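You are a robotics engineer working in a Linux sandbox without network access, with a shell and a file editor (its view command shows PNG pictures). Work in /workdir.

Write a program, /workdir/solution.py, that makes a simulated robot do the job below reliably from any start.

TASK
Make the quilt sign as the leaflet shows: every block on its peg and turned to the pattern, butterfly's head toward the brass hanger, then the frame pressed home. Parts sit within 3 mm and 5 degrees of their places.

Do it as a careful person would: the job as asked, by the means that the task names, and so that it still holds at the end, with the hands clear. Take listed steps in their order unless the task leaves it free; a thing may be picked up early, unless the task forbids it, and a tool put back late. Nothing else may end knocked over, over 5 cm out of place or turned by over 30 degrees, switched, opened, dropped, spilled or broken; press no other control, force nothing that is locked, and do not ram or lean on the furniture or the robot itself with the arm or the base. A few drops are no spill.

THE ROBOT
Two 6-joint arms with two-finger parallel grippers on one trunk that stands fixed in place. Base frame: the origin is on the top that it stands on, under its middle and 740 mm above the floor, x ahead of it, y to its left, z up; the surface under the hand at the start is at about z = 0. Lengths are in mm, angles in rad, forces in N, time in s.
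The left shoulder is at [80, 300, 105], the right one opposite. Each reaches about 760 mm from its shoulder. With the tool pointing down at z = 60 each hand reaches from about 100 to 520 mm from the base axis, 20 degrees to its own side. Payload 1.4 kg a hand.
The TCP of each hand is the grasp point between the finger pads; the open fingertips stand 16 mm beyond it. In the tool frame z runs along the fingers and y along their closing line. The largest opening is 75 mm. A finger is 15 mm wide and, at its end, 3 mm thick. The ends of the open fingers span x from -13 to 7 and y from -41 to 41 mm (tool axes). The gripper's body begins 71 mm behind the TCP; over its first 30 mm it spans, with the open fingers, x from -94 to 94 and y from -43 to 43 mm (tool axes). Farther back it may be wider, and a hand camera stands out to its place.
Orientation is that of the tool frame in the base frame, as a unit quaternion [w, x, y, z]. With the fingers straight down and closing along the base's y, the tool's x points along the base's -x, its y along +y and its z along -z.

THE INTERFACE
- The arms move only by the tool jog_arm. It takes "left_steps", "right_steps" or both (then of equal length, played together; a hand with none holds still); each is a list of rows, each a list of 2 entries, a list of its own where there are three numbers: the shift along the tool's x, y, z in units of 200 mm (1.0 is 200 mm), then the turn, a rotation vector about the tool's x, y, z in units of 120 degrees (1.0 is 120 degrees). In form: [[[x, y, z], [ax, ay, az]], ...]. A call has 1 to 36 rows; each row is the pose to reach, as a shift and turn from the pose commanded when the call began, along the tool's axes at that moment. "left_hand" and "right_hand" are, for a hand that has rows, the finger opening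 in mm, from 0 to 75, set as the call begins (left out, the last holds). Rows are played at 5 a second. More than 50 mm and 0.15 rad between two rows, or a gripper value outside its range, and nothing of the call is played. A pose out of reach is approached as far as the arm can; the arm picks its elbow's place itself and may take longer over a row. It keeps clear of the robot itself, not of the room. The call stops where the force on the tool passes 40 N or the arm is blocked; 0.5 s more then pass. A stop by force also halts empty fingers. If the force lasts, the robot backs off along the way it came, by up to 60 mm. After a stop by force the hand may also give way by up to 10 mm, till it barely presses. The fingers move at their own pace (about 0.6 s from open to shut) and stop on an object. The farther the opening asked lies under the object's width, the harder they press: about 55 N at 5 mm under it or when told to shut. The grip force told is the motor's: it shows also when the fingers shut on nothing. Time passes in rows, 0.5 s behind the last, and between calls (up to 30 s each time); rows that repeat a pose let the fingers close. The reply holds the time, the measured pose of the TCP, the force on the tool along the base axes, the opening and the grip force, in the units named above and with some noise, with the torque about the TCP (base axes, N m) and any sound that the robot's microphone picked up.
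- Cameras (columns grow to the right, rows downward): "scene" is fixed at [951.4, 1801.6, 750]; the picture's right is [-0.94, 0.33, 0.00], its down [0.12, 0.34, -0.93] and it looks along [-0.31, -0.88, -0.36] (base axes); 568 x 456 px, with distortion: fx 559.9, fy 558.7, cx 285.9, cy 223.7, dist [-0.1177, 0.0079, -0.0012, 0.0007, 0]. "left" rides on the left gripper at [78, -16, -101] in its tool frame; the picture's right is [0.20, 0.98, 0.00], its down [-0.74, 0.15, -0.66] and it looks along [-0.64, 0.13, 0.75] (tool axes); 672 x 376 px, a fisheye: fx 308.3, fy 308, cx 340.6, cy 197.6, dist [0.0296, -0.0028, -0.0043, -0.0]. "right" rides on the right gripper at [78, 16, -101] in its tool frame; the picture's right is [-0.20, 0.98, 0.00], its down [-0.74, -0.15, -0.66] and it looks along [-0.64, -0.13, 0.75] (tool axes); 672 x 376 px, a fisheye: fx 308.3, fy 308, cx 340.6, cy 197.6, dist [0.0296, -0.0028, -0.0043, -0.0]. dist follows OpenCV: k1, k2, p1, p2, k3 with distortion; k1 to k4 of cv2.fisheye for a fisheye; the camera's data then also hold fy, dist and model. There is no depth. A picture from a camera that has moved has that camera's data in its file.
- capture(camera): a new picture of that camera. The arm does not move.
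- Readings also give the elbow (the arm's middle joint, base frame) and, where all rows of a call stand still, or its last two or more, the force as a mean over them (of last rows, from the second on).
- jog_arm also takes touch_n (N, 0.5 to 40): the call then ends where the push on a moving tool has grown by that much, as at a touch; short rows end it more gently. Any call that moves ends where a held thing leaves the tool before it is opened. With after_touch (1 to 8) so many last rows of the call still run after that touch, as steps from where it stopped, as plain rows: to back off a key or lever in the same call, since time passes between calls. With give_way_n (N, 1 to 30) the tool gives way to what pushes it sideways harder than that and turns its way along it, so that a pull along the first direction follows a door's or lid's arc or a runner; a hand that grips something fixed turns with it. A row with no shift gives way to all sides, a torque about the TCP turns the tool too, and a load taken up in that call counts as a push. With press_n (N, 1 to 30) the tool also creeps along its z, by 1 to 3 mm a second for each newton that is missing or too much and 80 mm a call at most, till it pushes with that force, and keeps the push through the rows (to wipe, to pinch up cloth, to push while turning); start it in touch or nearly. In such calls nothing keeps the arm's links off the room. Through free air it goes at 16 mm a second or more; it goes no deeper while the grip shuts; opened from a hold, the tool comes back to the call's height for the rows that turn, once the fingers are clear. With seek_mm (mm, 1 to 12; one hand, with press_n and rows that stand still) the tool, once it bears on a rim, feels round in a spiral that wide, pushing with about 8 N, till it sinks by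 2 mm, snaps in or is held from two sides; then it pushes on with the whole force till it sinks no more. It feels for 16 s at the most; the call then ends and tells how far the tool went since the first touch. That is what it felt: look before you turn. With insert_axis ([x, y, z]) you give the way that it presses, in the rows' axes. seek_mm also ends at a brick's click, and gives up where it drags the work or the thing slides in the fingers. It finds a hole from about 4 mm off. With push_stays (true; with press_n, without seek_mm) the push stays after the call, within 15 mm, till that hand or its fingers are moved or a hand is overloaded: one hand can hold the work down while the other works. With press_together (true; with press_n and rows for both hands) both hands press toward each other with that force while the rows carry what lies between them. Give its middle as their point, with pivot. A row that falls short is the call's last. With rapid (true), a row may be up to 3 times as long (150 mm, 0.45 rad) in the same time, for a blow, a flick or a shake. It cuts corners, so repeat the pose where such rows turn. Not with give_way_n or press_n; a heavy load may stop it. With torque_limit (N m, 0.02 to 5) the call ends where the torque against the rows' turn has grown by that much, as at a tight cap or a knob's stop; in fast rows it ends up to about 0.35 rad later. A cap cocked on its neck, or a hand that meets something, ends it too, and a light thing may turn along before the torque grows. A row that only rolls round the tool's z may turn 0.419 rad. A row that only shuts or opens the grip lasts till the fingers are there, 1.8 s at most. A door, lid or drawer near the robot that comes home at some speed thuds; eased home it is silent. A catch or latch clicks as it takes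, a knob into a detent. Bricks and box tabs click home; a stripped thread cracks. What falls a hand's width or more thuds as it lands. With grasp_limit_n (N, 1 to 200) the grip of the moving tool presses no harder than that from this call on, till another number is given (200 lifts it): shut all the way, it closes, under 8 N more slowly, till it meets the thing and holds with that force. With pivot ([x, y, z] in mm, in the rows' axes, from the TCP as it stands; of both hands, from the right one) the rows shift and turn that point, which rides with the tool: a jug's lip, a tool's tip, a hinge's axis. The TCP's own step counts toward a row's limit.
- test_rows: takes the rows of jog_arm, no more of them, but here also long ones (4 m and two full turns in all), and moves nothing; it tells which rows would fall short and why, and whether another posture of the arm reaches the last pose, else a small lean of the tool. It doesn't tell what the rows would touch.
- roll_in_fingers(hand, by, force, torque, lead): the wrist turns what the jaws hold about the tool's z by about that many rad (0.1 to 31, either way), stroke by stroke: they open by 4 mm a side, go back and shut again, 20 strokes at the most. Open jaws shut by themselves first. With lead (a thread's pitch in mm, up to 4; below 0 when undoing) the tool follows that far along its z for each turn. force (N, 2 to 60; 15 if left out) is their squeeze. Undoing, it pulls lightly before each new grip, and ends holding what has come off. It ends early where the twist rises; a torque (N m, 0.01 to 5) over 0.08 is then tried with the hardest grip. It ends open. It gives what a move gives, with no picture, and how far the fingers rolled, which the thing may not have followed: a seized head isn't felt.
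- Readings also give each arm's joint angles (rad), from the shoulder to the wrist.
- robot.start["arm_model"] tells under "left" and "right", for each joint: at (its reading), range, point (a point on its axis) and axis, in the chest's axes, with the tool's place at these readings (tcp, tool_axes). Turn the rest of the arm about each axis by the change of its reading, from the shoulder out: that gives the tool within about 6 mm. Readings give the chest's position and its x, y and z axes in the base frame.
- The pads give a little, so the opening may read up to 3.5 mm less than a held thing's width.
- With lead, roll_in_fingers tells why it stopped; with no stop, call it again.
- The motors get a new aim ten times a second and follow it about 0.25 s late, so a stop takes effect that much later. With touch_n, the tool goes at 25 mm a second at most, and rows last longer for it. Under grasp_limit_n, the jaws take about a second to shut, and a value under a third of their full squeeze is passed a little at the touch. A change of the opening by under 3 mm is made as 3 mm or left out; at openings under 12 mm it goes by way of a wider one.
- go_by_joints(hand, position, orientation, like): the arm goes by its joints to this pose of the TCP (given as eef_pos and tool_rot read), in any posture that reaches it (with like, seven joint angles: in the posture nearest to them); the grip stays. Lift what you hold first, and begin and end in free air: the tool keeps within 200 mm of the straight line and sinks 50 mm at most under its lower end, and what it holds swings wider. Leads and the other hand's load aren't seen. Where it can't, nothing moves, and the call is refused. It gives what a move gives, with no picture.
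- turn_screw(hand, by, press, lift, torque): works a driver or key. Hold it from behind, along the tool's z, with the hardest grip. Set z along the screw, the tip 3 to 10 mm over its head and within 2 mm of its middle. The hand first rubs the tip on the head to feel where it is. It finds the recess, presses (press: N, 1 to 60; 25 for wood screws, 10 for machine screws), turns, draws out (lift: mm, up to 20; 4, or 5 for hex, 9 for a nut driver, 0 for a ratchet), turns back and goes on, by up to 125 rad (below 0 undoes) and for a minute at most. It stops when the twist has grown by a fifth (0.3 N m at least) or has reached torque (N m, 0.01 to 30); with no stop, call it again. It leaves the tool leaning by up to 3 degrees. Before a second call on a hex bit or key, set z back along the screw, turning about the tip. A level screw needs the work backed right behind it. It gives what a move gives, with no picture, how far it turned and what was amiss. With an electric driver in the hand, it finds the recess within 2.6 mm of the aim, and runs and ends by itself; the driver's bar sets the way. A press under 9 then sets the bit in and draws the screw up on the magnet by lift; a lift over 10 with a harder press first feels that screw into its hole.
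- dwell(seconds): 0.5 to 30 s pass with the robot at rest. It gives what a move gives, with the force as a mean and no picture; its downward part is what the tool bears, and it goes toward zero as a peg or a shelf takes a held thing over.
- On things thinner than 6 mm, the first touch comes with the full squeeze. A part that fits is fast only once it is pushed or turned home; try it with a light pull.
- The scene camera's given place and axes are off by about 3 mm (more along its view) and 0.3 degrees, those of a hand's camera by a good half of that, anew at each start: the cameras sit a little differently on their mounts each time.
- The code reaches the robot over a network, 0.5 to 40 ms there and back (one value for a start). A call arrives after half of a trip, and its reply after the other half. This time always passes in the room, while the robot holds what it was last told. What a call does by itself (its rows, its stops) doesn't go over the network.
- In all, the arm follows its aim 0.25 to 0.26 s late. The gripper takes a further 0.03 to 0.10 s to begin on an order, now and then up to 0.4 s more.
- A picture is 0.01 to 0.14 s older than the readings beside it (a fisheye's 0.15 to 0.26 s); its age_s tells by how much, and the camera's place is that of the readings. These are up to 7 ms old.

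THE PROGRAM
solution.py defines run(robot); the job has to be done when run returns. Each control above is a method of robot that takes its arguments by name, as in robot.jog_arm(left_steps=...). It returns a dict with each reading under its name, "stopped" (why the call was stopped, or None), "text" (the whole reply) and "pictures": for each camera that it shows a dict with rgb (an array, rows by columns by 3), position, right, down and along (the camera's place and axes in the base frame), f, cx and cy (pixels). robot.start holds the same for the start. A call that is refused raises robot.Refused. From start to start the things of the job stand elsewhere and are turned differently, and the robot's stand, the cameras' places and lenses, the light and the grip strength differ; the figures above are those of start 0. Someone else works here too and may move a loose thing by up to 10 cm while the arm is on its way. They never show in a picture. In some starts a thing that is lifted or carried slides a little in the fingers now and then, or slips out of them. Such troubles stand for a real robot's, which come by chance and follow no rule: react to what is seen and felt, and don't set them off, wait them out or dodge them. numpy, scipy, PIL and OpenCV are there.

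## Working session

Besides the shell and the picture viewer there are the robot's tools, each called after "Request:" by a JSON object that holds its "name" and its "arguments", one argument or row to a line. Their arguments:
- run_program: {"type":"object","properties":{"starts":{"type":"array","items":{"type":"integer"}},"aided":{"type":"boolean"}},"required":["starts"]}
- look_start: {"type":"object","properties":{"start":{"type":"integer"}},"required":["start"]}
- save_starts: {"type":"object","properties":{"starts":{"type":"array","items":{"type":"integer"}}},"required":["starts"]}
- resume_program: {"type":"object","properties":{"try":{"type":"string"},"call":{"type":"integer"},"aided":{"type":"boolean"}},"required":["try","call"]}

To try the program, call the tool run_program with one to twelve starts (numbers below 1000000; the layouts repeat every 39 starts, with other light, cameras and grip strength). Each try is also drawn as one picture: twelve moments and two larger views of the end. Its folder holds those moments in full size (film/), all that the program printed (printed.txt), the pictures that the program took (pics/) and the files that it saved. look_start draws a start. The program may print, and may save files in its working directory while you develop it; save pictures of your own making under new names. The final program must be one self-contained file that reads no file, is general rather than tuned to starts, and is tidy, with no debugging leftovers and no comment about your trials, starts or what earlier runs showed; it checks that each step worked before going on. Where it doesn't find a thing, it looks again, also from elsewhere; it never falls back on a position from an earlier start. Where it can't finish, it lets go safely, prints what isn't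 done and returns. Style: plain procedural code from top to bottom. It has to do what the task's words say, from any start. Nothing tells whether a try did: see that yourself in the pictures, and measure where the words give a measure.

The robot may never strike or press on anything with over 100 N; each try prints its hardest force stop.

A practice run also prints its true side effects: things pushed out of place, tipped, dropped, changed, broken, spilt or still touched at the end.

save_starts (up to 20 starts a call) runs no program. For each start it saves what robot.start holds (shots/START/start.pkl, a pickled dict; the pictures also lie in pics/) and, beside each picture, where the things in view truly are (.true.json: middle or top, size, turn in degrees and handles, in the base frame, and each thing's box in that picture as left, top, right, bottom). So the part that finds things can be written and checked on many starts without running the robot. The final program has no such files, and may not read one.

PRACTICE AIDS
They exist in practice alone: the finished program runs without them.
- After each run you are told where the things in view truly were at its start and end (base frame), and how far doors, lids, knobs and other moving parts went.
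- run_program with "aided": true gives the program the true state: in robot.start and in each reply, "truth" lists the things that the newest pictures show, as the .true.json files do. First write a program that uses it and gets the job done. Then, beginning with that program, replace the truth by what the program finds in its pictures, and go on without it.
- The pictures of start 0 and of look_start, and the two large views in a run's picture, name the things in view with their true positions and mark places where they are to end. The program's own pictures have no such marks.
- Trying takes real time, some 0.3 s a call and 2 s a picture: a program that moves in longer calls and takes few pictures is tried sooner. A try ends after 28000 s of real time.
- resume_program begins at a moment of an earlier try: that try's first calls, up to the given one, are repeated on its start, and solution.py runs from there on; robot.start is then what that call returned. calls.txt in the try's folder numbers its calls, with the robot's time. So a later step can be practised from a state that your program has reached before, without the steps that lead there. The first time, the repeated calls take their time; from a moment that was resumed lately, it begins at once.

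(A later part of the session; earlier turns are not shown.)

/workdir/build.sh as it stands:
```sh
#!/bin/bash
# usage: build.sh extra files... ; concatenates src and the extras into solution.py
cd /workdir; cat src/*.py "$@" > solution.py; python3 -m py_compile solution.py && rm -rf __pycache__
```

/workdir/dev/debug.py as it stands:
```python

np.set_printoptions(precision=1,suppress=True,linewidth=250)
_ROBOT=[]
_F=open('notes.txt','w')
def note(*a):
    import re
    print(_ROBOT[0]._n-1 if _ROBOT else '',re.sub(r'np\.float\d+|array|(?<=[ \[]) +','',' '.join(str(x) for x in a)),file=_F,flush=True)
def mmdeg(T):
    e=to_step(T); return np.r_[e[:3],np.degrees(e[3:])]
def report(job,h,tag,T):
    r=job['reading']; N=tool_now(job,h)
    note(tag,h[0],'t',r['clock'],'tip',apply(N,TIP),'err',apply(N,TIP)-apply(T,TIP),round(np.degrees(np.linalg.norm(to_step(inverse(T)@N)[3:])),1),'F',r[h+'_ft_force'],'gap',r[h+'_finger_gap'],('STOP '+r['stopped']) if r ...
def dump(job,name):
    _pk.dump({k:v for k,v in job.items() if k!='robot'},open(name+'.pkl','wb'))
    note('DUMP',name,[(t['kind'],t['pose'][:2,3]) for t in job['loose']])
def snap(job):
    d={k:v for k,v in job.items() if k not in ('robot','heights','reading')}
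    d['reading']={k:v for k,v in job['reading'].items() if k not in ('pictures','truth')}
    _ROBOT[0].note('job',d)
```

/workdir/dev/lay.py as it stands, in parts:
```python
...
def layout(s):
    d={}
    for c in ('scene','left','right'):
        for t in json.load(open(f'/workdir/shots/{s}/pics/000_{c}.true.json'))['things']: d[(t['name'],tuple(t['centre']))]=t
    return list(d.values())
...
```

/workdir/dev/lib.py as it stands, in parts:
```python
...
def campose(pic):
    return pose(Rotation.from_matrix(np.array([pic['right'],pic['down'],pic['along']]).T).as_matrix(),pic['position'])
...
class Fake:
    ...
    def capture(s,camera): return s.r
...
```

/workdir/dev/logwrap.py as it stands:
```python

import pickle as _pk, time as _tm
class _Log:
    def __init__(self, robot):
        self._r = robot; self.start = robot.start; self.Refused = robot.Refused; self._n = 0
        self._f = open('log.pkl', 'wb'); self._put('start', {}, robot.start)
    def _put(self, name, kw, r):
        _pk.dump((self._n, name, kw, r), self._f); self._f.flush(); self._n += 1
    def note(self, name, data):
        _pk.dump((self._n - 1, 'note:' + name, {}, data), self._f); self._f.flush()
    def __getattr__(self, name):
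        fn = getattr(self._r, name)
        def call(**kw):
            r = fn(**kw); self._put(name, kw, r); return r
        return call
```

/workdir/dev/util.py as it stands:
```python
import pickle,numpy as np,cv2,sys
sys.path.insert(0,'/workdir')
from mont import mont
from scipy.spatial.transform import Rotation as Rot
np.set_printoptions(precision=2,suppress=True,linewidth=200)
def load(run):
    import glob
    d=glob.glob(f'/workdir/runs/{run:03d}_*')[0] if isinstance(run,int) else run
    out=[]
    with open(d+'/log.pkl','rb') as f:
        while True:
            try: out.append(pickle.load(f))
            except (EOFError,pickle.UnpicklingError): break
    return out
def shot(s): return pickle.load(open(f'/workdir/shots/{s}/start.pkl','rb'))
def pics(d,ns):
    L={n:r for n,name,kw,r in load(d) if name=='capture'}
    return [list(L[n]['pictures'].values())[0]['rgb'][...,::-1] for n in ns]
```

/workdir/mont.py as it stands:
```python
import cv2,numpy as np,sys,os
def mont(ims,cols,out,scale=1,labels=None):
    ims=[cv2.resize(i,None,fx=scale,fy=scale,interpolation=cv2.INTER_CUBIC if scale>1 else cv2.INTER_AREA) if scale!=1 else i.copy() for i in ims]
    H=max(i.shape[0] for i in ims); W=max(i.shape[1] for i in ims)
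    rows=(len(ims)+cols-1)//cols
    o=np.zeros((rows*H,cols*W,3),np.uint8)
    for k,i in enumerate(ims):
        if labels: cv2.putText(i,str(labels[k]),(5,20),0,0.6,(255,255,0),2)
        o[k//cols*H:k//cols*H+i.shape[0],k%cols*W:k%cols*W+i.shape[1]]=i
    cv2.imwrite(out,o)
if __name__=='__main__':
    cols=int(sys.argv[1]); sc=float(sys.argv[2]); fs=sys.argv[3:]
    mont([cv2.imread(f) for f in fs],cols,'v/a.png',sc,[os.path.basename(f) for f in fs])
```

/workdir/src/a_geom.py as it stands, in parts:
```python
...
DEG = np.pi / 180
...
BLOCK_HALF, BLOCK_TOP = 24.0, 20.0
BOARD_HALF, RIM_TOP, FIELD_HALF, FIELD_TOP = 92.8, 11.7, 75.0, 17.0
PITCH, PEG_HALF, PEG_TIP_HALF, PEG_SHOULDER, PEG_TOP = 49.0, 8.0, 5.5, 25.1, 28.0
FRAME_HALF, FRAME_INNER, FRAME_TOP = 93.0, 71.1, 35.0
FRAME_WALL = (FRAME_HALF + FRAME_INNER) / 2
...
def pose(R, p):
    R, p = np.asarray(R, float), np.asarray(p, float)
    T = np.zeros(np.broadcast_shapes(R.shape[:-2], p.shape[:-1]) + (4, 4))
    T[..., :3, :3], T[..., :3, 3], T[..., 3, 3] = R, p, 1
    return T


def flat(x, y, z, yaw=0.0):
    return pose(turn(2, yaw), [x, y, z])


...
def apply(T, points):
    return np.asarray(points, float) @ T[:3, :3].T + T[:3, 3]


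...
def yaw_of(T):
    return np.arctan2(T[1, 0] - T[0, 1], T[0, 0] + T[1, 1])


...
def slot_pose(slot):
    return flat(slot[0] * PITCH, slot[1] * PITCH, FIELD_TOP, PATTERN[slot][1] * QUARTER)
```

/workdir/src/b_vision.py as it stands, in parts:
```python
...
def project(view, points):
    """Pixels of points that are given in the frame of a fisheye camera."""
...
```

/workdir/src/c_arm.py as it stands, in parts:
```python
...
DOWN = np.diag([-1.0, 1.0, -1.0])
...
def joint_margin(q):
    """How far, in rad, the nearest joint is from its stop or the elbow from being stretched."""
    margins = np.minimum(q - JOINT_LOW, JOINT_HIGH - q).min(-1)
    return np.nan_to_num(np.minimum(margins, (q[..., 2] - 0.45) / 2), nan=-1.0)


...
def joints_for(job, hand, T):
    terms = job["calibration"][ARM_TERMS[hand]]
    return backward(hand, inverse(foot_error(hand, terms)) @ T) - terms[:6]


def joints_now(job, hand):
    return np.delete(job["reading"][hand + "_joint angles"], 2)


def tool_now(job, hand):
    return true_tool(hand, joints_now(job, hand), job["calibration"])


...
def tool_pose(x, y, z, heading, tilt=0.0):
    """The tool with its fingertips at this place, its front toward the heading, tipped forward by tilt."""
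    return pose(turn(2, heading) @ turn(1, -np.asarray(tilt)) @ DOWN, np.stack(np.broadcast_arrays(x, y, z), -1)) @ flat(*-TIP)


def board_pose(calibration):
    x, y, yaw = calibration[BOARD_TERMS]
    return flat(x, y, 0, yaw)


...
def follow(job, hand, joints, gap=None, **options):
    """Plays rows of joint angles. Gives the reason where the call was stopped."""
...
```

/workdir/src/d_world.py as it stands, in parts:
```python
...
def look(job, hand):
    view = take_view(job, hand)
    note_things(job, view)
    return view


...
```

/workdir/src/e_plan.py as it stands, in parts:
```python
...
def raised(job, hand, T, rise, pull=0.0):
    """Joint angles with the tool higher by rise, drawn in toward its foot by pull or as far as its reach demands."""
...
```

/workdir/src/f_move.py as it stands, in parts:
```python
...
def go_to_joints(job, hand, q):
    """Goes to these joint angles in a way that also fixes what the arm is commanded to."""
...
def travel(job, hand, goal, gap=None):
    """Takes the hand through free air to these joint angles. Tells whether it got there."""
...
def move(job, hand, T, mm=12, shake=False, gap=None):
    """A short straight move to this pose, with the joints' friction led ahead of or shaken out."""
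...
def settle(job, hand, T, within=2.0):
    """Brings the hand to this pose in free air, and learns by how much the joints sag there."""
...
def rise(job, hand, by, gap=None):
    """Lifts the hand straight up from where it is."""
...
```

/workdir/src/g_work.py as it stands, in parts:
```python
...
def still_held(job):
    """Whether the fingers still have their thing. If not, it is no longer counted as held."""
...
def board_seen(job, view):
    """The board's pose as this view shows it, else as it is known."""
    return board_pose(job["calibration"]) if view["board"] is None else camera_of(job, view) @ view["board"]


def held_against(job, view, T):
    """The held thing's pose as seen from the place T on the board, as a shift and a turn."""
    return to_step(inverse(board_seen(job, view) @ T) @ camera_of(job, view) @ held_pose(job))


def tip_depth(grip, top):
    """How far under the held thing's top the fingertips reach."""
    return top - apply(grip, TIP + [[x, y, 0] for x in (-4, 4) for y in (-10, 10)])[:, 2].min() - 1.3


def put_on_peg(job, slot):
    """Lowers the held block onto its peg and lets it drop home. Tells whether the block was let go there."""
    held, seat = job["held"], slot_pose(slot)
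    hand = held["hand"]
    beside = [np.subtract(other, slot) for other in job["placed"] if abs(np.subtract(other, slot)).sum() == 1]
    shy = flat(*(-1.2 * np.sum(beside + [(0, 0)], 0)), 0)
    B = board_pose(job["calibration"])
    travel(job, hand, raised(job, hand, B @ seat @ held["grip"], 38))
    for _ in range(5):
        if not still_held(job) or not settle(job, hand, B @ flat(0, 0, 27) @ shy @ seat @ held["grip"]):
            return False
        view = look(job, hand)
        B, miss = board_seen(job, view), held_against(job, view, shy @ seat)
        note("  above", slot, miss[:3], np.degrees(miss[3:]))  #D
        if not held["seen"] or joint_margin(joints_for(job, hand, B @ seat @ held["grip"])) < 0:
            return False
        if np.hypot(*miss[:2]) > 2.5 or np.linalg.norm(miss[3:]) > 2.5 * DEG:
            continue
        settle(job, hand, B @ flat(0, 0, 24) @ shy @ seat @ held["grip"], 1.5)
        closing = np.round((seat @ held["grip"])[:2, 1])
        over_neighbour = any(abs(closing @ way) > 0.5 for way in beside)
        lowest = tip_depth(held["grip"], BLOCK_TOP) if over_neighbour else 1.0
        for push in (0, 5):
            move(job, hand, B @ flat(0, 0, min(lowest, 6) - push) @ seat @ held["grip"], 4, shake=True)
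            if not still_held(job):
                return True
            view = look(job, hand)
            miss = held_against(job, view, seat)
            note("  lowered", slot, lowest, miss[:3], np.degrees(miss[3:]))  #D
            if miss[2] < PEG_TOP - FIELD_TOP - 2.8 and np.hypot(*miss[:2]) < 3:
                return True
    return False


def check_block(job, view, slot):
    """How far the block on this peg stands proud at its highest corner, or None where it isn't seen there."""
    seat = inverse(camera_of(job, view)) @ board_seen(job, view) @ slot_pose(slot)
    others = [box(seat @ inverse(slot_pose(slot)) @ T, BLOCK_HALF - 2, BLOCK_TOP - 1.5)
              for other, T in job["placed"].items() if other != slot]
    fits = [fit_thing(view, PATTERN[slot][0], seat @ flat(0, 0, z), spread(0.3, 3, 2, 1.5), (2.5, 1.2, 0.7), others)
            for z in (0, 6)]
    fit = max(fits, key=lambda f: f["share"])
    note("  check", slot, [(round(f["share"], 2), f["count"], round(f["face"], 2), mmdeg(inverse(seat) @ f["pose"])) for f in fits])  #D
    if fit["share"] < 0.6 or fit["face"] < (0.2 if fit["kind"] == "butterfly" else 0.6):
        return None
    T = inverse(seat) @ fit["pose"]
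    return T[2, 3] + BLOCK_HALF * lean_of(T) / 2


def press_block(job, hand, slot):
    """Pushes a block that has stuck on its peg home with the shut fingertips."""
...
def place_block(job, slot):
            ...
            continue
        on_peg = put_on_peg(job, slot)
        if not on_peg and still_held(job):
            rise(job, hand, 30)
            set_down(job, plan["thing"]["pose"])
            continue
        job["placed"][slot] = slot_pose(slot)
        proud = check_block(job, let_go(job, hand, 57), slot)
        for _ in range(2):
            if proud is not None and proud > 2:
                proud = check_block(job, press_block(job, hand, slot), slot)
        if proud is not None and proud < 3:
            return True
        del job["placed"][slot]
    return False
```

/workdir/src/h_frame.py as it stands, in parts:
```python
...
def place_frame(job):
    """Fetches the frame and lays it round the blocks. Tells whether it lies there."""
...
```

```bash
cd /workdir && python3 - <<'E'
p='src/a_geom.py'; s=open(p).read()
s=s.replace("93.0, 71.1, 35.0","93.0, 71.2, 35.0")
open(p,'w').write(s)
p='src/g_work.py'; s=open(p).read()
a=s.index("def put_on_peg"); b=s.index("def check_block")
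s=s[:a]+'''def put_on_peg(job, slot):
    """Lowers the held block onto its peg, shy of its neighbours. Tells whether it may be let go there."""
    held, seat = job["held"], slot_pose(slot)
    hand = held["hand"]
    beside = [np.subtract(other, slot) for other in job["placed"] if abs(np.subtract(other, slot)).sum() == 1]
    away = -np.sum(beside + [(0, 0)], 0)
    over_neighbour = any(abs((seat @ held["grip"])[:2, 1] @ way) > 0.7 for way in beside)
    B = board_pose(job["calibration"])
    aim = lambda z, shy: B @ flat(*(shy * away), z) @ seat @ held["grip"]
    travel(job, hand, raised(job, hand, aim(0, 2.5), 38))
    for _ in range(5):
        if not still_held(job) or not settle(job, hand, aim(27, 2.5)):
            return False
        view = look(job, hand)
        B, miss = board_seen(job, view), held_against(job, view, seat)
        note("  above", slot, miss[:2] - 2.5 * away, miss[2], np.degrees(miss[3:]))  #D
        if not held["seen"] or joint_margin(joints_for(job, hand, aim(0, 0))) < 0:
            return False
        if np.hypot(*(miss[:2] - 2.5 * away)) > 4 or np.linalg.norm(miss[3:]) > 2.5 * DEG:
            continue
        move(job, hand, aim(15, 2), 4, shake=True)
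        lowest = min(tip_depth(held["grip"], BLOCK_TOP) - 0.7, 5) if over_neighbour else 1.5
        for push in (0, 4):
            move(job, hand, aim(lowest - push, 0.4), 4, shake=True)
            if not still_held(job):
                return True
            miss = held_against(job, look(job, hand), seat)
            note("  lowered", slot, lowest, miss[:3], np.degrees(miss[3:]))  #D
            if miss[2] < PEG_TOP - FIELD_TOP - 2.5 and np.hypot(*miss[:2]) < 3:
                return True
            if miss[2] > PEG_TOP - FIELD_TOP + 2 or np.hypot(*miss[:2]) > 2:
                break
    return False


'''+s[b:]
s=s.replace('''        for _ in range(2):
            if proud is not None and proud > 2:
                proud = check_block(job, press_block(job, hand, slot), slot)
        if proud is not None and proud < 3:
''','''        for limit in (2.5, 4.5):
            if proud is not None and proud > limit:
                proud = check_block(job, press_block(job, hand, slot), slot)
        if proud is not None and proud < 4.5:
''')
open(p,'w').write(s)
E
cat > dev/x2.py <<'E'

def resume(robot,path):
    robot=_Log(robot); _ROBOT.append(robot)
    job=_pk.load(open(path,'rb')); job['robot']=robot; job['reading']=robot.start
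    return job
def tru(job,tag,names=('frame','board')):
    note('TRUTH',tag,[(t['name'],t['centre'],t['yaw'],{k:v for k,v in t.items() if k not in ('name','centre','yaw','size','box')}) for t in job['reading'].get('truth',[]) if any(n in t['name'] for n in names)])
def run(robot):
    job=resume(robot,'/workdir/runs/009_start0/blocks.pkl')
    print(place_frame(job)); dump(job,'frame'); tru(job,'end')
E
./build.sh dev/logwrap.py dev/debug.py dev/x2.py; sed -n '266,272p' runs/009_start0/calls.txt | cut -c1-150
```

```text
266 578.6 s capture
267 580.7 s jog_arm
268 583.1 s jog_arm
269 583.1 s capture
270 587.0 s jog_arm
271 592.2 s jog_arm
272 592.2 s capture
```

Request:
{"name": "resume_program", "arguments": {
  "try": "009_start0",
  "call": 268,
  "aided": true
}}

```text
start 0: the program ran to its end; ended at 648 s after 26 calls; force stops 0; side effects: none; picture: runs/010_start0/film.png
truly, at the start (base frame, mm): blue quilt block middle [269.0, 356.0, 10.0], turned -164.0 degrees; red quilt block middle [396.0, 350.0, 10.0], turned 106.0 degrees; green quilt block middle [601.0, 285.0, 10.0], turned -148.0 degrees; red quilt block middle [85.0, 94.0, 10.0], turned -2.0 degrees; butterfly block middle [455.0, 459.0, 10.0], turned 55.0 degrees; red quilt block middle [364.0, -226.0, 10.0], turned 65.0 degrees; green quilt block middle [174.0, -35.0, 10.0], turned -100.0 degrees; red quilt block middle [475.0, 305.0, 10.0], turned -60.0 degrees; blue quilt block middle [430.0, 192.0, 10.0], turned 26.0 degrees; quilt sign frame middle [472.0, -86.0, 17.0], turned -142.0 degrees; red enamel paint can middle [304.0, -346.0, 37.0], turned -136.0 degrees; quilt sign board middle [298.0, 127.0, 14.0], turned -135.0 degrees; blue enamel paint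 can middle [223.0, -400.0, 37.0], turned -148.0 degrees; green enamel paint can middle [173.0, -484.0, 37.0], turned -119.0 degrees; daisy spinner leaflet middle [743.0, -319.0, 133.0], turned 45.0 degrees; quilt sign leaflet middle [792.0, 160.0, 133.0], turned -140.0 degrees
truly, at the end (base frame, mm): blue quilt block middle [217.0, 138.0, 27.0], turned 135.0 degrees; red quilt block middle [320.0, 103.0, 27.0], turned 46.0 degrees; green quilt block middle [286.0, 207.0, 27.0], turned 45.0 degrees; red quilt block middle [252.0, 103.0, 27.0], turned -44.0 degrees; butterfly block middle [287.0, 138.0, 27.0], turned -135.0 degrees; red quilt block middle [252.0, 172.0, 27.0], turned -135.0 degrees; green quilt block middle [286.0, 69.0, 27.0], turned -135.0 degrees; red quilt block middle [320.0, 172.0, 27.0], turned 135.0 degrees; blue quilt block middle [355.0, 138.0, 27.0], turned -44.0 degrees; quilt sign frame middle [286.0, 138.0, 31.0], turned -135.0 degrees; quilt sign board middle [297.0, 127.0, 14.0], turned -135.0 degrees; red enamel paint can middle [304.0, -346.0, 37.0], turned -136.0 degrees
True
```

```bash
cd /workdir && cut -c1-260 runs/010_start0/notes.txt; cd dev; python3 - <<'E'
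from util import *
L=load('/workdir/runs/010_start0'); ns=[n for n,name,kw,r in L if name=='capture']; print(ns)
mont(pics('/workdir/runs/010_start0',ns[-4:]),2,'/workdir/v/a.png',1.4,ns[-4:])
E
```

```text
0 PLAN frame right True 1.7 [471.3 -85.3] [285.7 137. ] 0.0
0  way cost 2.2
1 travel l t 586.5 tip [203.3 440.3 139.1] err [1.9 -1.1 -0.9] 0.6 F [0.3, -1.0, -1.2] gap 75.0 
1  way cost 3.6
2 travel r t 591.6 tip [406.4 -134.9 82.1] err [0.5 0. 6.1] 1.2 F [0.7, -0.8, 1.4] gap 44.0 
3  board right 0.93 53 True [2. 0.4 0.4 0.6 -0.7 0.3]
4 move r t 595.8 tip [406.1 -135.6 46.3] err [-1.2 -0.4 -2.7] 0.4 F [-1.0, 0.0, -0.9] gap 44.0 
5 move r t 599.3 tip [406.6 -134.7 48.8] err [-0.6 0.5 -0.2] 0.3 F [0.1, -0.8, -0.7] gap 44.0 
6 move r t 603.3 tip [407.4 -135.9 18.9] err [0.2 -0.7 0.9] 0.2 F [-0.3, -0.4, -0.6] gap 44.0 
7  board right 0.0 0 False [0. 0. -0. -0. 0. 0.]
7  pregrasp [0.4 0.4 1.2] [472. -86.2 -0.3]
8 fingers r t 605.0 tip [407.8 -136.6 18.9] err [0. 0. 0.] 0.0 F [0.8, 0.5, -0.4] gap 21.6 
9 rise r t 606.5 tip [400.8 -140.7 34.2] err [-7. -4.1 -12.7] 2.6 F [-1.7, -0.5, -4.5] gap 21.6 
10  grip 0.87 97 None True [0. -0.4 -1.3 -0.1 -0. -0.3]
10  board right 0.0 0 False [0. 0. 0. -0. 0. -0.]
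10  way cost 7.9
11 travel r t 610.9 tip [223. 75.7 75.8] err [-4.2 -3.4 -5.3] 1.6 F [-0.6, -4.5, -4.3] gap 21.6 
12 move r t 614.6 tip [224.5 77.2 61.3] err [-2.7 -1.9 -5.7] 1.5 F [1.0, 1.7, -0.9] gap 21.6 
13 move r t 618.1 tip [225.3 76.9 59.9] err [-2. -2.2 -7.2] 1.2 F [-0.1, 0.9, -1.9] gap 21.6 
14 move r t 621.7 tip [224.9 78. 65. ] err [-2.4 -1.1 -2.1] 1.0 F [0.4, 1.7, -2.3] gap 21.6 
15  grip 0.82 92 None True [0.1 0. 0.2 -0.1 -0.2 0.1]
15  board right 0.84 136 True [-0.2 -1.5 2.8 -0.2 -0.2 0.7]
15  above frame [-3. -0.8 30. ] [-0.2 0.6 -0.8]
16 move r t 626.3 tip [227. 77.1 66.1] err [-0.6 -1.7 -3. ] 0.7 F [0.7, 0.7, -2.8] gap 21.6 
17 move r t 629.9 tip [226.9 76.1 67.9] err [-0.7 -2.6 -1.2] 0.4 F [-0.5, -0.2, -2.3] gap 21.6 
18 move r t 633.4 tip [226.9 78.4 71.2] err [-0.6 -0.3 2.1] 0.2 F [-0.3, -0.1, -2.2] gap 21.6 
19  grip 0.79 88 None True [-0.1 0. 0.2 -0. 0.1 0. ]
19  board right 0.84 174 True [0.7 -0.1 0.4 -0.1 -0.6 0.2]
19  above frame [-0.9 -0. 39.3] [0. -0.1 0.1]
20 move r t 638.8 tip [227.1 77.2 48. ] err [-0.3 -2.2 -2. ] 0.5 F [-1.3, -4.0, -4.8] gap 21.6 
21  grip 0.83 92 None True [0.1 -0. -0.1 0. -0. -0.1]
21  board right 0.88 138 True [0.2 1.7 -0.8 -0.2 -0.4 0.2]
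21  lowered frame 18 [-2. 0.3 16.5] [-0.1 0.5 -0.3]
22 move r t 643.5 tip [226.7 79. 40.4] err [-0.6 -0.1 1.2] 0.3 F [-2.2, -4.6, -2.5] gap 21.6 
23  grip 0.82 92 None True [-0. -0. 0.1 -0.1 0. 0.1]
23  board right 0.86 142 True [0.1 -1.1 0.7 -0.1 -0.1 0.3]
23  lowered frame 7 [-0.9 -0.3 7.9] [0.1 0.5 0.1]
24 fingers r t 645.8 tip [228. 78.6 40.4] err [0. 0. 0.] 0.0 F [-0.7, -1.4, -1.3] gap 33.7 
25 rise r t 648.1 tip [230.7 83.9 107.4] err [2.7 5.3 7.1] 2.3 F [-2.3, -3.6, -2.5] gap 33.7 
26  board right 0.7 218 True [0.2 -1.1 -1.1 0.4 -0.4 -0.1]
26 DUMP frame []
26 TRUTH end [('quilt sign frame', [286.0, 138.0, 31.0], -135.0, {'tilt': 0, 'foot_top_z': [13.0, 48.0]}), ('quilt sign board', [297.0, 127.0, 14.0], -135.0, {'tilt': 0, 'foot_top_z': [0.0, 28.0]})]
[3, 7, 10, 15, 19, 21, 23, 26]
```

View /workdir/v/a.png

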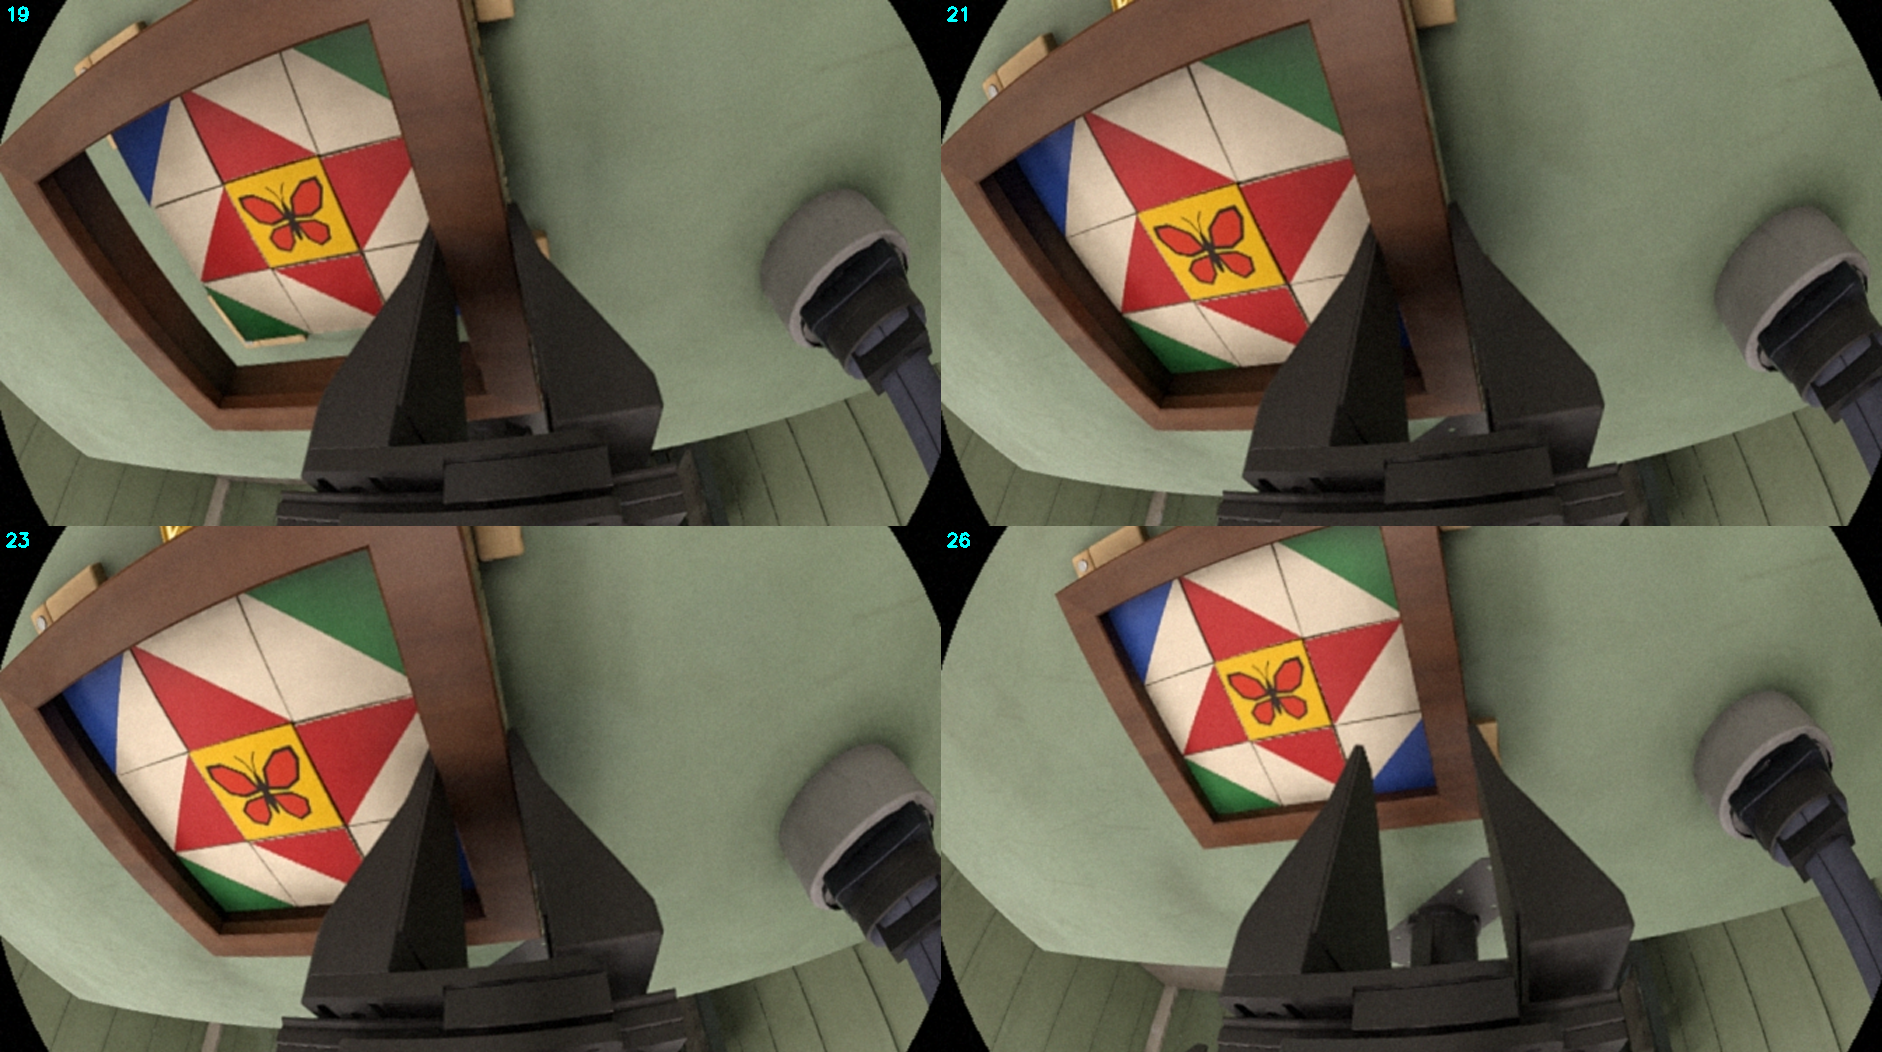

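```bash
cd /workdir && cat tools_leaf.py | head -40; ls v; cat > dev/x3.py <<'E'

def run(robot):
    job=resume(robot,'/workdir/runs/010_start0/frame.pkl')
    hand='right'; B=board_pose(job['calibration']); job['bias']*=0
    T0=tool_now(job,hand); head=yaw_of(T0@pose(DOWN,np.zeros(3)))
    def cap(tag):
        r=job['robot'].capture(camera=hand); snap(job); job['reading']['truth']=r.get('truth',[]); tru(job,tag,('frame',))
    for x,y in ((1,0),(0,1),(0,-1),(1,1),(1,-1)):
        p=apply(B,[x*FRAME_WALL,y*FRAME_WALL,47])
        T=tool_pose(*p,head)
        if joint_margin(joints_for(job,hand,flat(0,0,20)@T))<0: note('skip',x,y); continue
        travel(job,hand,raised(job,hand,T,25),0)
        settle(job,hand,flat(0,0,5)@T)
        cap('before')
        for n in (10,20,30):
            follow(job,hand,[job['command'][hand]]*12,press_n=n); report(job,hand,'press%d'%n,T); note(job['reading']['text'].split('\n')[0:3])
            cap(n)
        job['command'][hand]=joints_now(job,hand)
        rise(job,hand,30)
        go_to_joints(job,hand,joints_now(job,hand)); report(job,hand,'sync',T)
        cap('after')
E
./build.sh dev/logwrap.py dev/debug.py dev/x2.py dev/x3.py; tail -3 runs/010_start0/calls.txt
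```

```text
import cv2,numpy as np,json
out=[]
for s in range(39):
    im=cv2.imread(f'shots/{s}/pics/000_scene.png')
    for t in json.load(open(f'shots/{s}/pics/000_scene.true.json'))['things']:
        if t['name']=='quilt sign leaflet' and 'box' in t:
            l,tp,r,b=t['box']; l=max(l,0);tp=max(tp,0)
            c=im[tp:b,l:r]
            k=400/max(c.shape[:2]); c=cv2.resize(c,None,fx=k,fy=k,interpolation=cv2.INTER_CUBIC)
            o=np.zeros((400,400,3),np.uint8); o[:c.shape[0],:c.shape[1]]=c[:400,:400]
            cv2.putText(o,str(s),(5,30),0,1,(0,0,255),2); out.append(o)
print(len(out))
for k in range(2):
    sub=out[k*16:(k+1)*16]
    while len(sub)<16: sub.append(np.zeros_like(out[0]))
    cv2.imwrite(f'v/l{k}.png',np.vstack([np.hstack(sub[r*4:r*4+4]) for r in range(4)]))
im=cv2.imread('shots/3/pics/000_scene.png')
cv2.imwrite('v/a.png',cv2.resize(im[100:290,20:250],None,fx=6,fy=6,interpolation=cv2.INTER_CUBIC))
a.png
b.png
fly.png
l0.png
l1.png
m0.png
m1.png
m2.png
m3.png
m4.png
292 645.8 s jog_arm
293 648.1 s jog_arm
294 648.1 s capture
```

Request:
{"name": "resume_program", "arguments": {
  "try": "010_start0",
  "call": 293,
  "aided": true
}}

```text
start 0: the program ran to its end; ended at 711 s after 40 calls; force stops 0; side effects: qs frame is still touched; picture: runs/011_start0/film.png
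truly, at the start (base frame, mm): blue quilt block middle [269.0, 356.0, 10.0], turned -164.0 degrees; red quilt block middle [396.0, 350.0, 10.0], turned 106.0 degrees; green quilt block middle [601.0, 285.0, 10.0], turned -148.0 degrees; red quilt block middle [85.0, 94.0, 10.0], turned -2.0 degrees; butterfly block middle [455.0, 459.0, 10.0], turned 55.0 degrees; red quilt block middle [364.0, -226.0, 10.0], turned 65.0 degrees; green quilt block middle [174.0, -35.0, 10.0], turned -100.0 degrees; red quilt block middle [475.0, 305.0, 10.0], turned -60.0 degrees; blue quilt block middle [430.0, 192.0, 10.0], turned 26.0 degrees; quilt sign frame middle [472.0, -86.0, 17.0], turned -142.0 degrees; red enamel paint can middle [304.0, -346.0, 37.0], turned -136.0 degrees; quilt sign board middle [298.0, 127.0, 14.0], turned -135.0 degrees; blue enamel paint can middle [223.0, -400.0, 37.0], turned -148.0 degrees; green enamel paint can middle [173.0, -484.0, 37.0], turned -119.0 degrees; daisy spinner leaflet middle [743.0, -319.0, 133.0], turned 45.0 degrees; quilt sign leaflet middle [792.0, 160.0, 133.0], turned -140.0 degrees
truly, at the end (base frame, mm): blue quilt block middle [217.0, 138.0, 27.0], turned 135.0 degrees; red quilt block middle [321.0, 104.0, 27.0], turned 46.0 degrees; green quilt block middle [287.0, 207.0, 27.0], turned 45.0 degrees; red quilt block middle [252.0, 104.0, 27.0], turned -44.0 degrees; butterfly block middle [287.0, 138.0, 27.0], turned -135.0 degrees; red quilt block middle [252.0, 173.0, 27.0], turned -135.0 degrees; green quilt block middle [287.0, 69.0, 27.0], turned -135.0 degrees; red quilt block middle [321.0, 173.0, 27.0], turned 135.0 degrees; blue quilt block middle [356.0, 139.0, 27.0], turned -44.0 degrees; quilt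 sign frame middle [287.0, 138.0, 31.0], turned -135.0 degrees; quilt sign board middle [298.0, 127.0, 14.0], turned -135.0 degrees
```

```bash
cd /workdir && cut -c1-330 runs/011_start0/notes.txt; cd dev; python3 - <<'E'
from util import *
L=load('/workdir/runs/011_start0')
for n,name,kw,r in L:
    if n in (4,8) and name=='jog_arm': print(r['text'][:1500])
E
```

```text
0  way cost 0.3
1 travel r t 649.3 tip [228. 78. 70.4] err [0.7 -1.6 -1.6] 0.7 F [1.4, 2.7, 1.2] gap 0.0 
2 move r t 653.0 tip [226.8 80.3 48.7] err [-0.5 0.7 -3.3] 0.4 F [0.2, 1.6, 0.3] gap 0.0 
3 move r t 656.5 tip [226.5 79.1 50. ] err [-0.8 -0.5 -2. ] 0.2 F [-0.6, -1.7, -0.9] gap 0.0 
4 move r t 660.0 tip [225.9 78.2 52. ] err [-1.4 -1.4 0. ] 0.4 F [-0.4, -3.1, -1.7] gap 0.0 
5 TRUTH before [('quilt sign frame', [286.0, 138.0, 31.0], -135.0, {'tilt': 0, 'foot_top_z': [13.0, 48.0]})]
6 press10 r t 663.0 tip [225.7 79.7 46.2] err [-1.6 0.1 -0.8] 0.7 F [1.5, 6.8, 9.2] gap 0.0 
6 ['clock: 663.0', 'left_eef_pos: [208.8, 432.0, 158.9]', 'left_tool_rot: [-0.025, -0.4, 0.916, -0.015]']
7 TRUTH 10 [('quilt sign frame', [286.0, 138.0, 31.0], -135.0, {'tilt': 1, 'foot_top_z': [12.0, 49.0]})]
8 press20 r t 665.9 tip [226.4 79.3 44.7] err [-0.9 -0.3 -2.3] 2.5 F [-0.2, 2.1, 17.5] gap 0.0 
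8 ['clock: 665.9', 'left_eef_pos: [208.8, 432.0, 159.0]', 'left_tool_rot: [-0.025, -0.4, 0.916, -0.015]']
9 TRUTH 20 [('quilt sign frame', [286.0, 138.0, 30.0], -135.0, {'tilt': 1, 'foot_top_z': [12.0, 49.0]})]
10 press30 r t 668.8 tip [225.9 78.8 41.2] err [-1.4 -0.8 -5.8] 4.1 F [-3.9, -1.8, 27.8] gap 0.0 
10 ['clock: 668.8', 'left_eef_pos: [208.8, 432.0, 159.0]', 'left_tool_rot: [-0.025, -0.4, 0.916, -0.015]']
11 TRUTH 30 [('quilt sign frame', [286.0, 138.0, 30.0], -135.0, {'tilt': 0, 'foot_top_z': [12.0, 48.0]})]
12 rise r t 670.5 tip [227. 79.6 44.7] err [1.1 0.8 -26.5] 0.4 F [-3.4, -6.0, 12.9] gap 0.0 
13 sync r t 671.3 tip [227.1 80. 47.4] err [-0.2 0.4 0.4] 4.2 F [1.7, 1.5, 1.9] gap 0.0 
14 TRUTH after [('quilt sign frame', [286.0, 138.0, 31.0], -135.0, {'tilt': 1, 'foot_top_z': [12.0, 49.0]})]
14 skip 0 1
14 skip 0 -1
14  way cost 0.6
15 travel r t 673.0 tip [285. 25.7 64.5] err [-0.4 4.1 -7.5] 0.6 F [1.9, 4.1, -0.7] gap 0.0 
16 move r t 676.7 tip [285.8 21.9 50.2] err [0.4 0.3 -1.8] 0.3 F [0.7, 1.1, 0.5] gap 0.0 
17 TRUTH before [('quilt sign frame', [287.0, 138.0, 31.0], -135.0, {'tilt': 0, 'foot_top_z': [13.0, 48.0]})]
18 press10 r t 679.6 tip [285.1 22.4 45.6] err [-0.3 0.8 -1.4] 0.6 F [1.0, 2.5, 9.0] gap 0.0 
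18 ['clock: 679.6', 'left_eef_pos: [208.7, 432.1, 159.2]', 'left_tool_rot: [-0.025, -0.4, 0.916, -0.015]']
19 TRUTH 10 [('quilt sign frame', [287.0, 138.0, 31.0], -135.0, {'tilt': 1, 'foot_top_z': [12.0, 49.0]})]
20 press20 r t 682.5 tip [285.3 23. 44.3] err [-0.1 1.4 -2.7] 2.2 F [-0.5, 1.6, 19.4] gap 0.0 
20 ['clock: 682.5', 'left_eef_pos: [208.7, 432.1, 159.2]', 'left_tool_rot: [-0.025, -0.4, 0.916, -0.015]']
21 TRUTH 20 [('quilt sign frame', [287.0, 138.0, 30.0], -135.0, {'tilt': 0, 'foot_top_z': [12.0, 49.0]})]
22 press30 r t 685.4 tip [284.6 22.5 40. ] err [-0.8 0.9 -7. ] 3.3 F [-5.8, -4.1, 26.1] gap 0.0 
22 ['clock: 685.4', 'left_eef_pos: [208.7, 432.1, 159.2]', 'left_tool_rot: [-0.025, -0.4, 0.916, -0.015]']
23 TRUTH 30 [('quilt sign frame', [287.0, 138.0, 30.0], -135.0, {'tilt': 0, 'foot_top_z': [12.0, 49.0]})]
24 rise r t 687.2 tip [285.8 22.5 43.8] err [1.2 -0. -26.2] 0.2 F [-5.6, -5.7, 13.6] gap 0.0 
25 sync r t 687.9 tip [285. 22.4 46.6] err [-0.4 0.8 -0.4] 3.5 F [-0.6, 0.8, 1.7] gap 0.0 
26 TRUTH after [('quilt sign frame', [287.0, 138.0, 31.0], -135.0, {'tilt': 1, 'foot_top_z': [12.0, 49.0]})]
26  way cost 1.3
27 travel r t 690.1 tip [168.6 137.9 78.1] err [0.7 5.1 6.1] 1.5 F [-0.2, -1.4, -1.4] gap 0.0 
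28 move r t 693.8 tip [169.1 136.6 49.9] err [-0. -1. -2.1] 0.5 F [0.2, -0.4, -1.1] gap 0.0 
29 move r t 697.4 tip [167.9 136.3 50.7] err [-1.3 -1.2 -1.3] 0.3 F [-0.5, -4.6, -1.0] gap 0.0 
30 move r t 701.1 tip [168.8 139.1 54.8] err [-0.4 1.5 2.8] 0.5 F [0.1, 4.0, 0.9] gap 0.0 
31 TRUTH before [('quilt sign frame', [287.0, 138.0, 31.0], -135.0, {'tilt': 0, 'foot_top_z': [13.0, 48.0]})]
32 press10 r t 704.0 tip [168. 138.1 46.3] err [-1.1 0.6 -0.7] 1.1 F [0.2, 5.3, 9.0] gap 0.0 
32 ['clock: 704.0', 'left_eef_pos: [208.7, 431.9, 159.4]', 'left_tool_rot: [-0.024, -0.4, 0.916, -0.014]']
33 TRUTH 10 [('quilt sign frame', [287.0, 138.0, 31.0], -135.0, {'tilt': 1, 'foot_top_z': [12.0, 49.0]})]
34 press20 r t 706.9 tip [168.2 138.9 45.2] err [-1. 1.3 -1.8] 3.2 F [-0.5, 2.1, 17.1] gap 0.0 
34 ['clock: 706.9', 'left_eef_pos: [208.7, 431.9, 159.4]', 'left_tool_rot: [-0.024, -0.4, 0.916, -0.014]']
35 TRUTH 20 [('quilt sign frame', [287.0, 138.0, 30.0], -135.0, {'tilt': 0, 'foot_top_z': [12.0, 49.0]})]
36 press30 r t 708.4 tip [168.5 138.7 43.3] err [-0.6 1.1 -3.7] 4.2 F [-1.6, 2.3, 22.7] gap 0.0 
36 ['clock: 708.4', 'left_eef_pos: [208.6, 431.9, 159.4]', 'left_tool_rot: [-0.024, -0.4, 0.916, -0.014]']
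37 TRUTH 30 [('quilt sign frame', [287.0, 138.0, 30.0], -135.0, {'tilt': 0, 'foot_top_z': [12.0, 49.0]})]
38 rise r t 710.2 tip [168.5 139.2 45. ] err [0. 0.5 -28.3] 1.1 F [-3.0, -8.4, 9.3] gap 0.0 
39 sync r t 710.9 tip [169. 139.2 47.5] err [-0.2 1.6 0.5] 3.3 F [-0.8, 1.1, 2.1] gap 0.0 
40 TRUTH after [('quilt sign frame', [287.0, 138.0, 31.0], -135.0, {'tilt': 1, 'foot_top_z': [12.0, 50.0]})]
clock: 660.0
left_eef_pos: [208.8, 432.0, 158.9]
left_tool_rot: [-0.025, -0.4, 0.916, -0.015]
left_ft_force: [0.2, -0.3, 0.1]
left_wrist_torque: [0.0, -0.03, -0.01]
left_finger_gap: 75.0
left_finger_force: 0.0
left_joint angles: [-0.752, -0.054, 0.0, 1.756, 1.497, 1.559, 0.073]
left_elbow: [63.9, 303.9, 369.0]
right_eef_pos: [223.6, 81.3, 70.6]
right_tool_rot: [-0.011, 0.927, -0.374, -0.031]
right_ft_force: [-0.4, -3.1, -1.7]
right_wrist_torque: [0.04, -0.02, 0.01]
right_finger_gap: 0.0
right_finger_force: 42.3
right_joint angles: [1.237, 0.623, 0.0, 1.211, 1.283, 1.51, -1.136]
right_elbow: [116.9, -135.0, 319.0]
right joints allow a turn about the tool's z of: [3.316, -0.873]
chest position: [0.1, -0.1, 104.9]
chest axes: [[1.0, 0.0, 0.0], [0.0, 1.0, 0.0], [0.0, 0.0, 1.0]]
clock: 665.9
left_eef_pos: [208.8, 432.0, 159.0]
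left_tool_rot: [-0.025, -0.4, 0.916, -0.015]
left_ft_force: [1.2, -0.9, -0.2]
left_mean force: [0.41, 0.27, -0.35]
left_wrist_torque: [0.01, -0.09, -0.02]
left_finger_gap: 75.0
left_finger_force: 0.0
left_joint angles: [-0.752, -0.054, 0.0, 1.756, 1.497, 1.559, 0.073]
left_elbow: [63.9, 303.9, 369.0]
right_eef_pos: [223.4, 82.2, 63.3]
right_tool_rot: [-0.032, 0.927, -0.372, -0.019]
right_ft_force: [-0.2, 2.1, 17.5]
right_mean force: [0.14, 3.53, 17.12]
right_wrist_torque: [-0.13, 0.14, 0.0]
right_finger_gap: 0.0
right_finger_force: 42.9
right_joint angles: [1.248, 0.583, 0.0, 1.306, 1.187, 1.536, -1.127]
right_elbow: [112.0, -143.1, 324.9]
right joints allow a turn about the tool's z of: [3.316, -0.873]
chest position: [0.1, -0.1, 104.9]
chest axes: [[1.0, 0.0, 0.0001], [0.0, 1.0, 0.0], [-0.0001, 0.0, 1.0]]
```

```bash
cd /workdir && ls start0 start0/pics shots/0 shots/0/pics; python3 -c "
import json
d=json.load(open('shots/0/pics/000_scene.true.json')); print({k:v for k,v in d.items() if k!='things'}); print([t for t in d['things'] if 'frame' in t['name'] or 'board' in t['name']])
print(open('start0/pics/000_scene.json').read()[:1500])"; cd dev; python3 - <<'E'
from util import *
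import glob
for r in (9,10,11):
    for n,name,kw,x in load(r):
        if isinstance(x,dict) and 'text' in x:
            extra=[l for l in x['text'].split('\n') if not l.startswith(('clock','left_','right_','chest','right joints','left joints'))]
            if extra and name!='capture' and name!='start': print(r,n,name,str(extra)[:200])
E
```

```text
shots/0:
pics
start.pkl

shots/0/pics:
000_left.json
000_left.png
000_left.true.json
000_right.json
000_right.png
000_right.true.json
000_scene.json
000_scene.png
000_scene.true.json

start0:
pics

start0/pics:
000_left.json
000_left.png
000_right.json
000_right.png
000_scene.json
000_scene.png
{'time_s': 0.0}
[{'name': 'quilt sign frame', 'centre': [472.0, -86.0, 17.0], 'size': [186.0, 186.0, 35.0], 'yaw': -142.0, 'tilt': 0, 'foot_top_z': [0.0, 35.0], 'box': [215, 205, 278, 238]}, {'name': 'quilt sign board', 'centre': [298.0, 127.0, 14.0], 'size': [186.0, 218.0, 28.0], 'yaw': -135.0, 'tilt': 0, 'foot_top_z': [0.0, 28.0], 'box': [276, 225, 346, 253]}]
{"position": [951.4, 1801.6, 750.0], "right": [-0.9443, 0.3291, 0.0], "down": [0.1185, 0.3399, -0.933], "along": [-0.3071, -0.881, -0.36], "f": 559.9, "cx": 285.9, "cy": 223.7, "fy": 558.7, "dist": [-0.1177, 0.0079, -0.0012, 0.0007, 0], "model": "radial", "age_s": 0.129}
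11 36 jog_arm ["right hand out of reach, approached as far as the arm can: row 5 (row 5: the arm would meet the robot's body; short by 0.0 mm and 0.0 rad)"]
```

View /workdir/start0/pics/000_left.png

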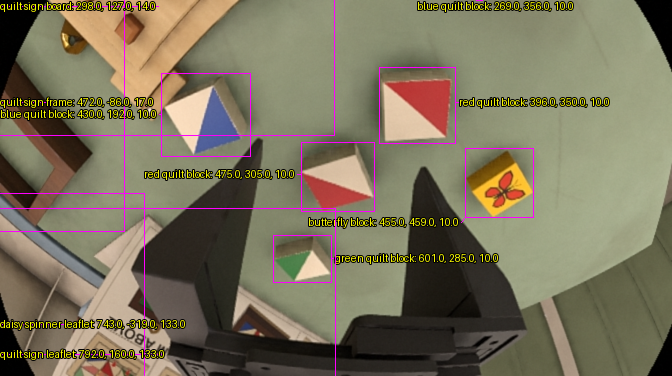

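```bash
cd /workdir && ls runs/003_start32 runs/003_start32/pics runs/004_start0/pics | head -60; python3 - <<'E'
import json,cv2,numpy as np
best=[]
for s in range(40):
  for c in ('left','right','scene'):
    for t in json.load(open(f'shots/{s}/pics/000_{c}.true.json'))['things']:
        if t['name']=='quilt sign leaflet' and 'box' in t:
            l,tp,r,b=t['box']; best.append(((min(r,672)-max(l,0))*(min(b,376)-max(tp,0)),s,c,t['centre']))
print(sorted(best)[::-1][:12])
E
```

```text
runs/003_start32:
pics

runs/003_start32/pics:
000_left.json
000_left.png
000_right.json
000_right.png
000_scene.json
000_scene.png

runs/004_start0/pics:
000_left.json
000_left.png
000_right.json
000_right.png
000_scene.json
000_scene.png
002_left.json
002_left.png
004_left.json
004_left.png
006_left.json
006_left.png
008_left.json
008_left.png
011_left.json
011_left.png
013_left.json
013_left.png
016_left.json
016_left.png
018_left.json
018_left.png
022_left.json
022_left.png
024_left.json
024_left.png
028_left.json
028_left.png
030_left.json
030_left.png
032_right.json
032_right.png
034_right.json
034_right.png
[(117502, 4, 'left', [606.0, 306.0, 133.0]), (106932, 20, 'left', [574.0, 408.0, 133.0]), (103935, 16, 'left', [589.0, 365.0, 133.0]), (101574, 19, 'left', [582.0, 404.0, 133.0]), (96117, 14, 'left', [621.0, 317.0, 133.0]), (93272, 32, 'left', [636.0, 287.0, 133.0]), (91931, 15, 'left', [627.0, 311.0, 133.0]), (91390, 13, 'left', [637.0, 279.0, 133.0]), (91200, 26, 'left', [633.0, 267.0, 133.0]), (88245, 9, 'left', [638.0, 295.0, 133.0]), (83376, 11, 'left', [656.0, 238.0, 133.0]), (83300, 37, 'left', [632.0, 236.0, 133.0])]
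```

```bash
cd /workdir/dev && python3 - <<'E'
from lib import *
from lay import layout
import json
ims=[]
for s in (4,20):
    st=shot(s); pic=st['pictures']['left']; cam=campose(pic)
    t=[t for t in layout(s) if t['name']=='quilt sign leaflet'][0]
    T=flat(*t['centre'],t['yaw']*DEG)
    # virtual pinhole looking at the leaflet
    z=T[:3,3]-cam[:3,3]+[0,0,-40]; z/=np.linalg.norm(z); x=np.cross(z,[0,0,1]); x/=np.linalg.norm(x); y=np.cross(z,x)
    u,v=np.meshgrid(np.linspace(-1.1,1.1,1300),np.linspace(-0.5,0.7,700))
    d=(u[...,None]*x+v[...,None]*y+z)@cam[:3,:3]
    px=project(pic,d).astype(np.float32)
    ims.append(cv2.remap(pic['rgb'],px[...,0],px[...,1],cv2.INTER_CUBIC)[...,::-1])
mont(ims,1,'/workdir/v/a.png')
E
```

```text
(no output)
```

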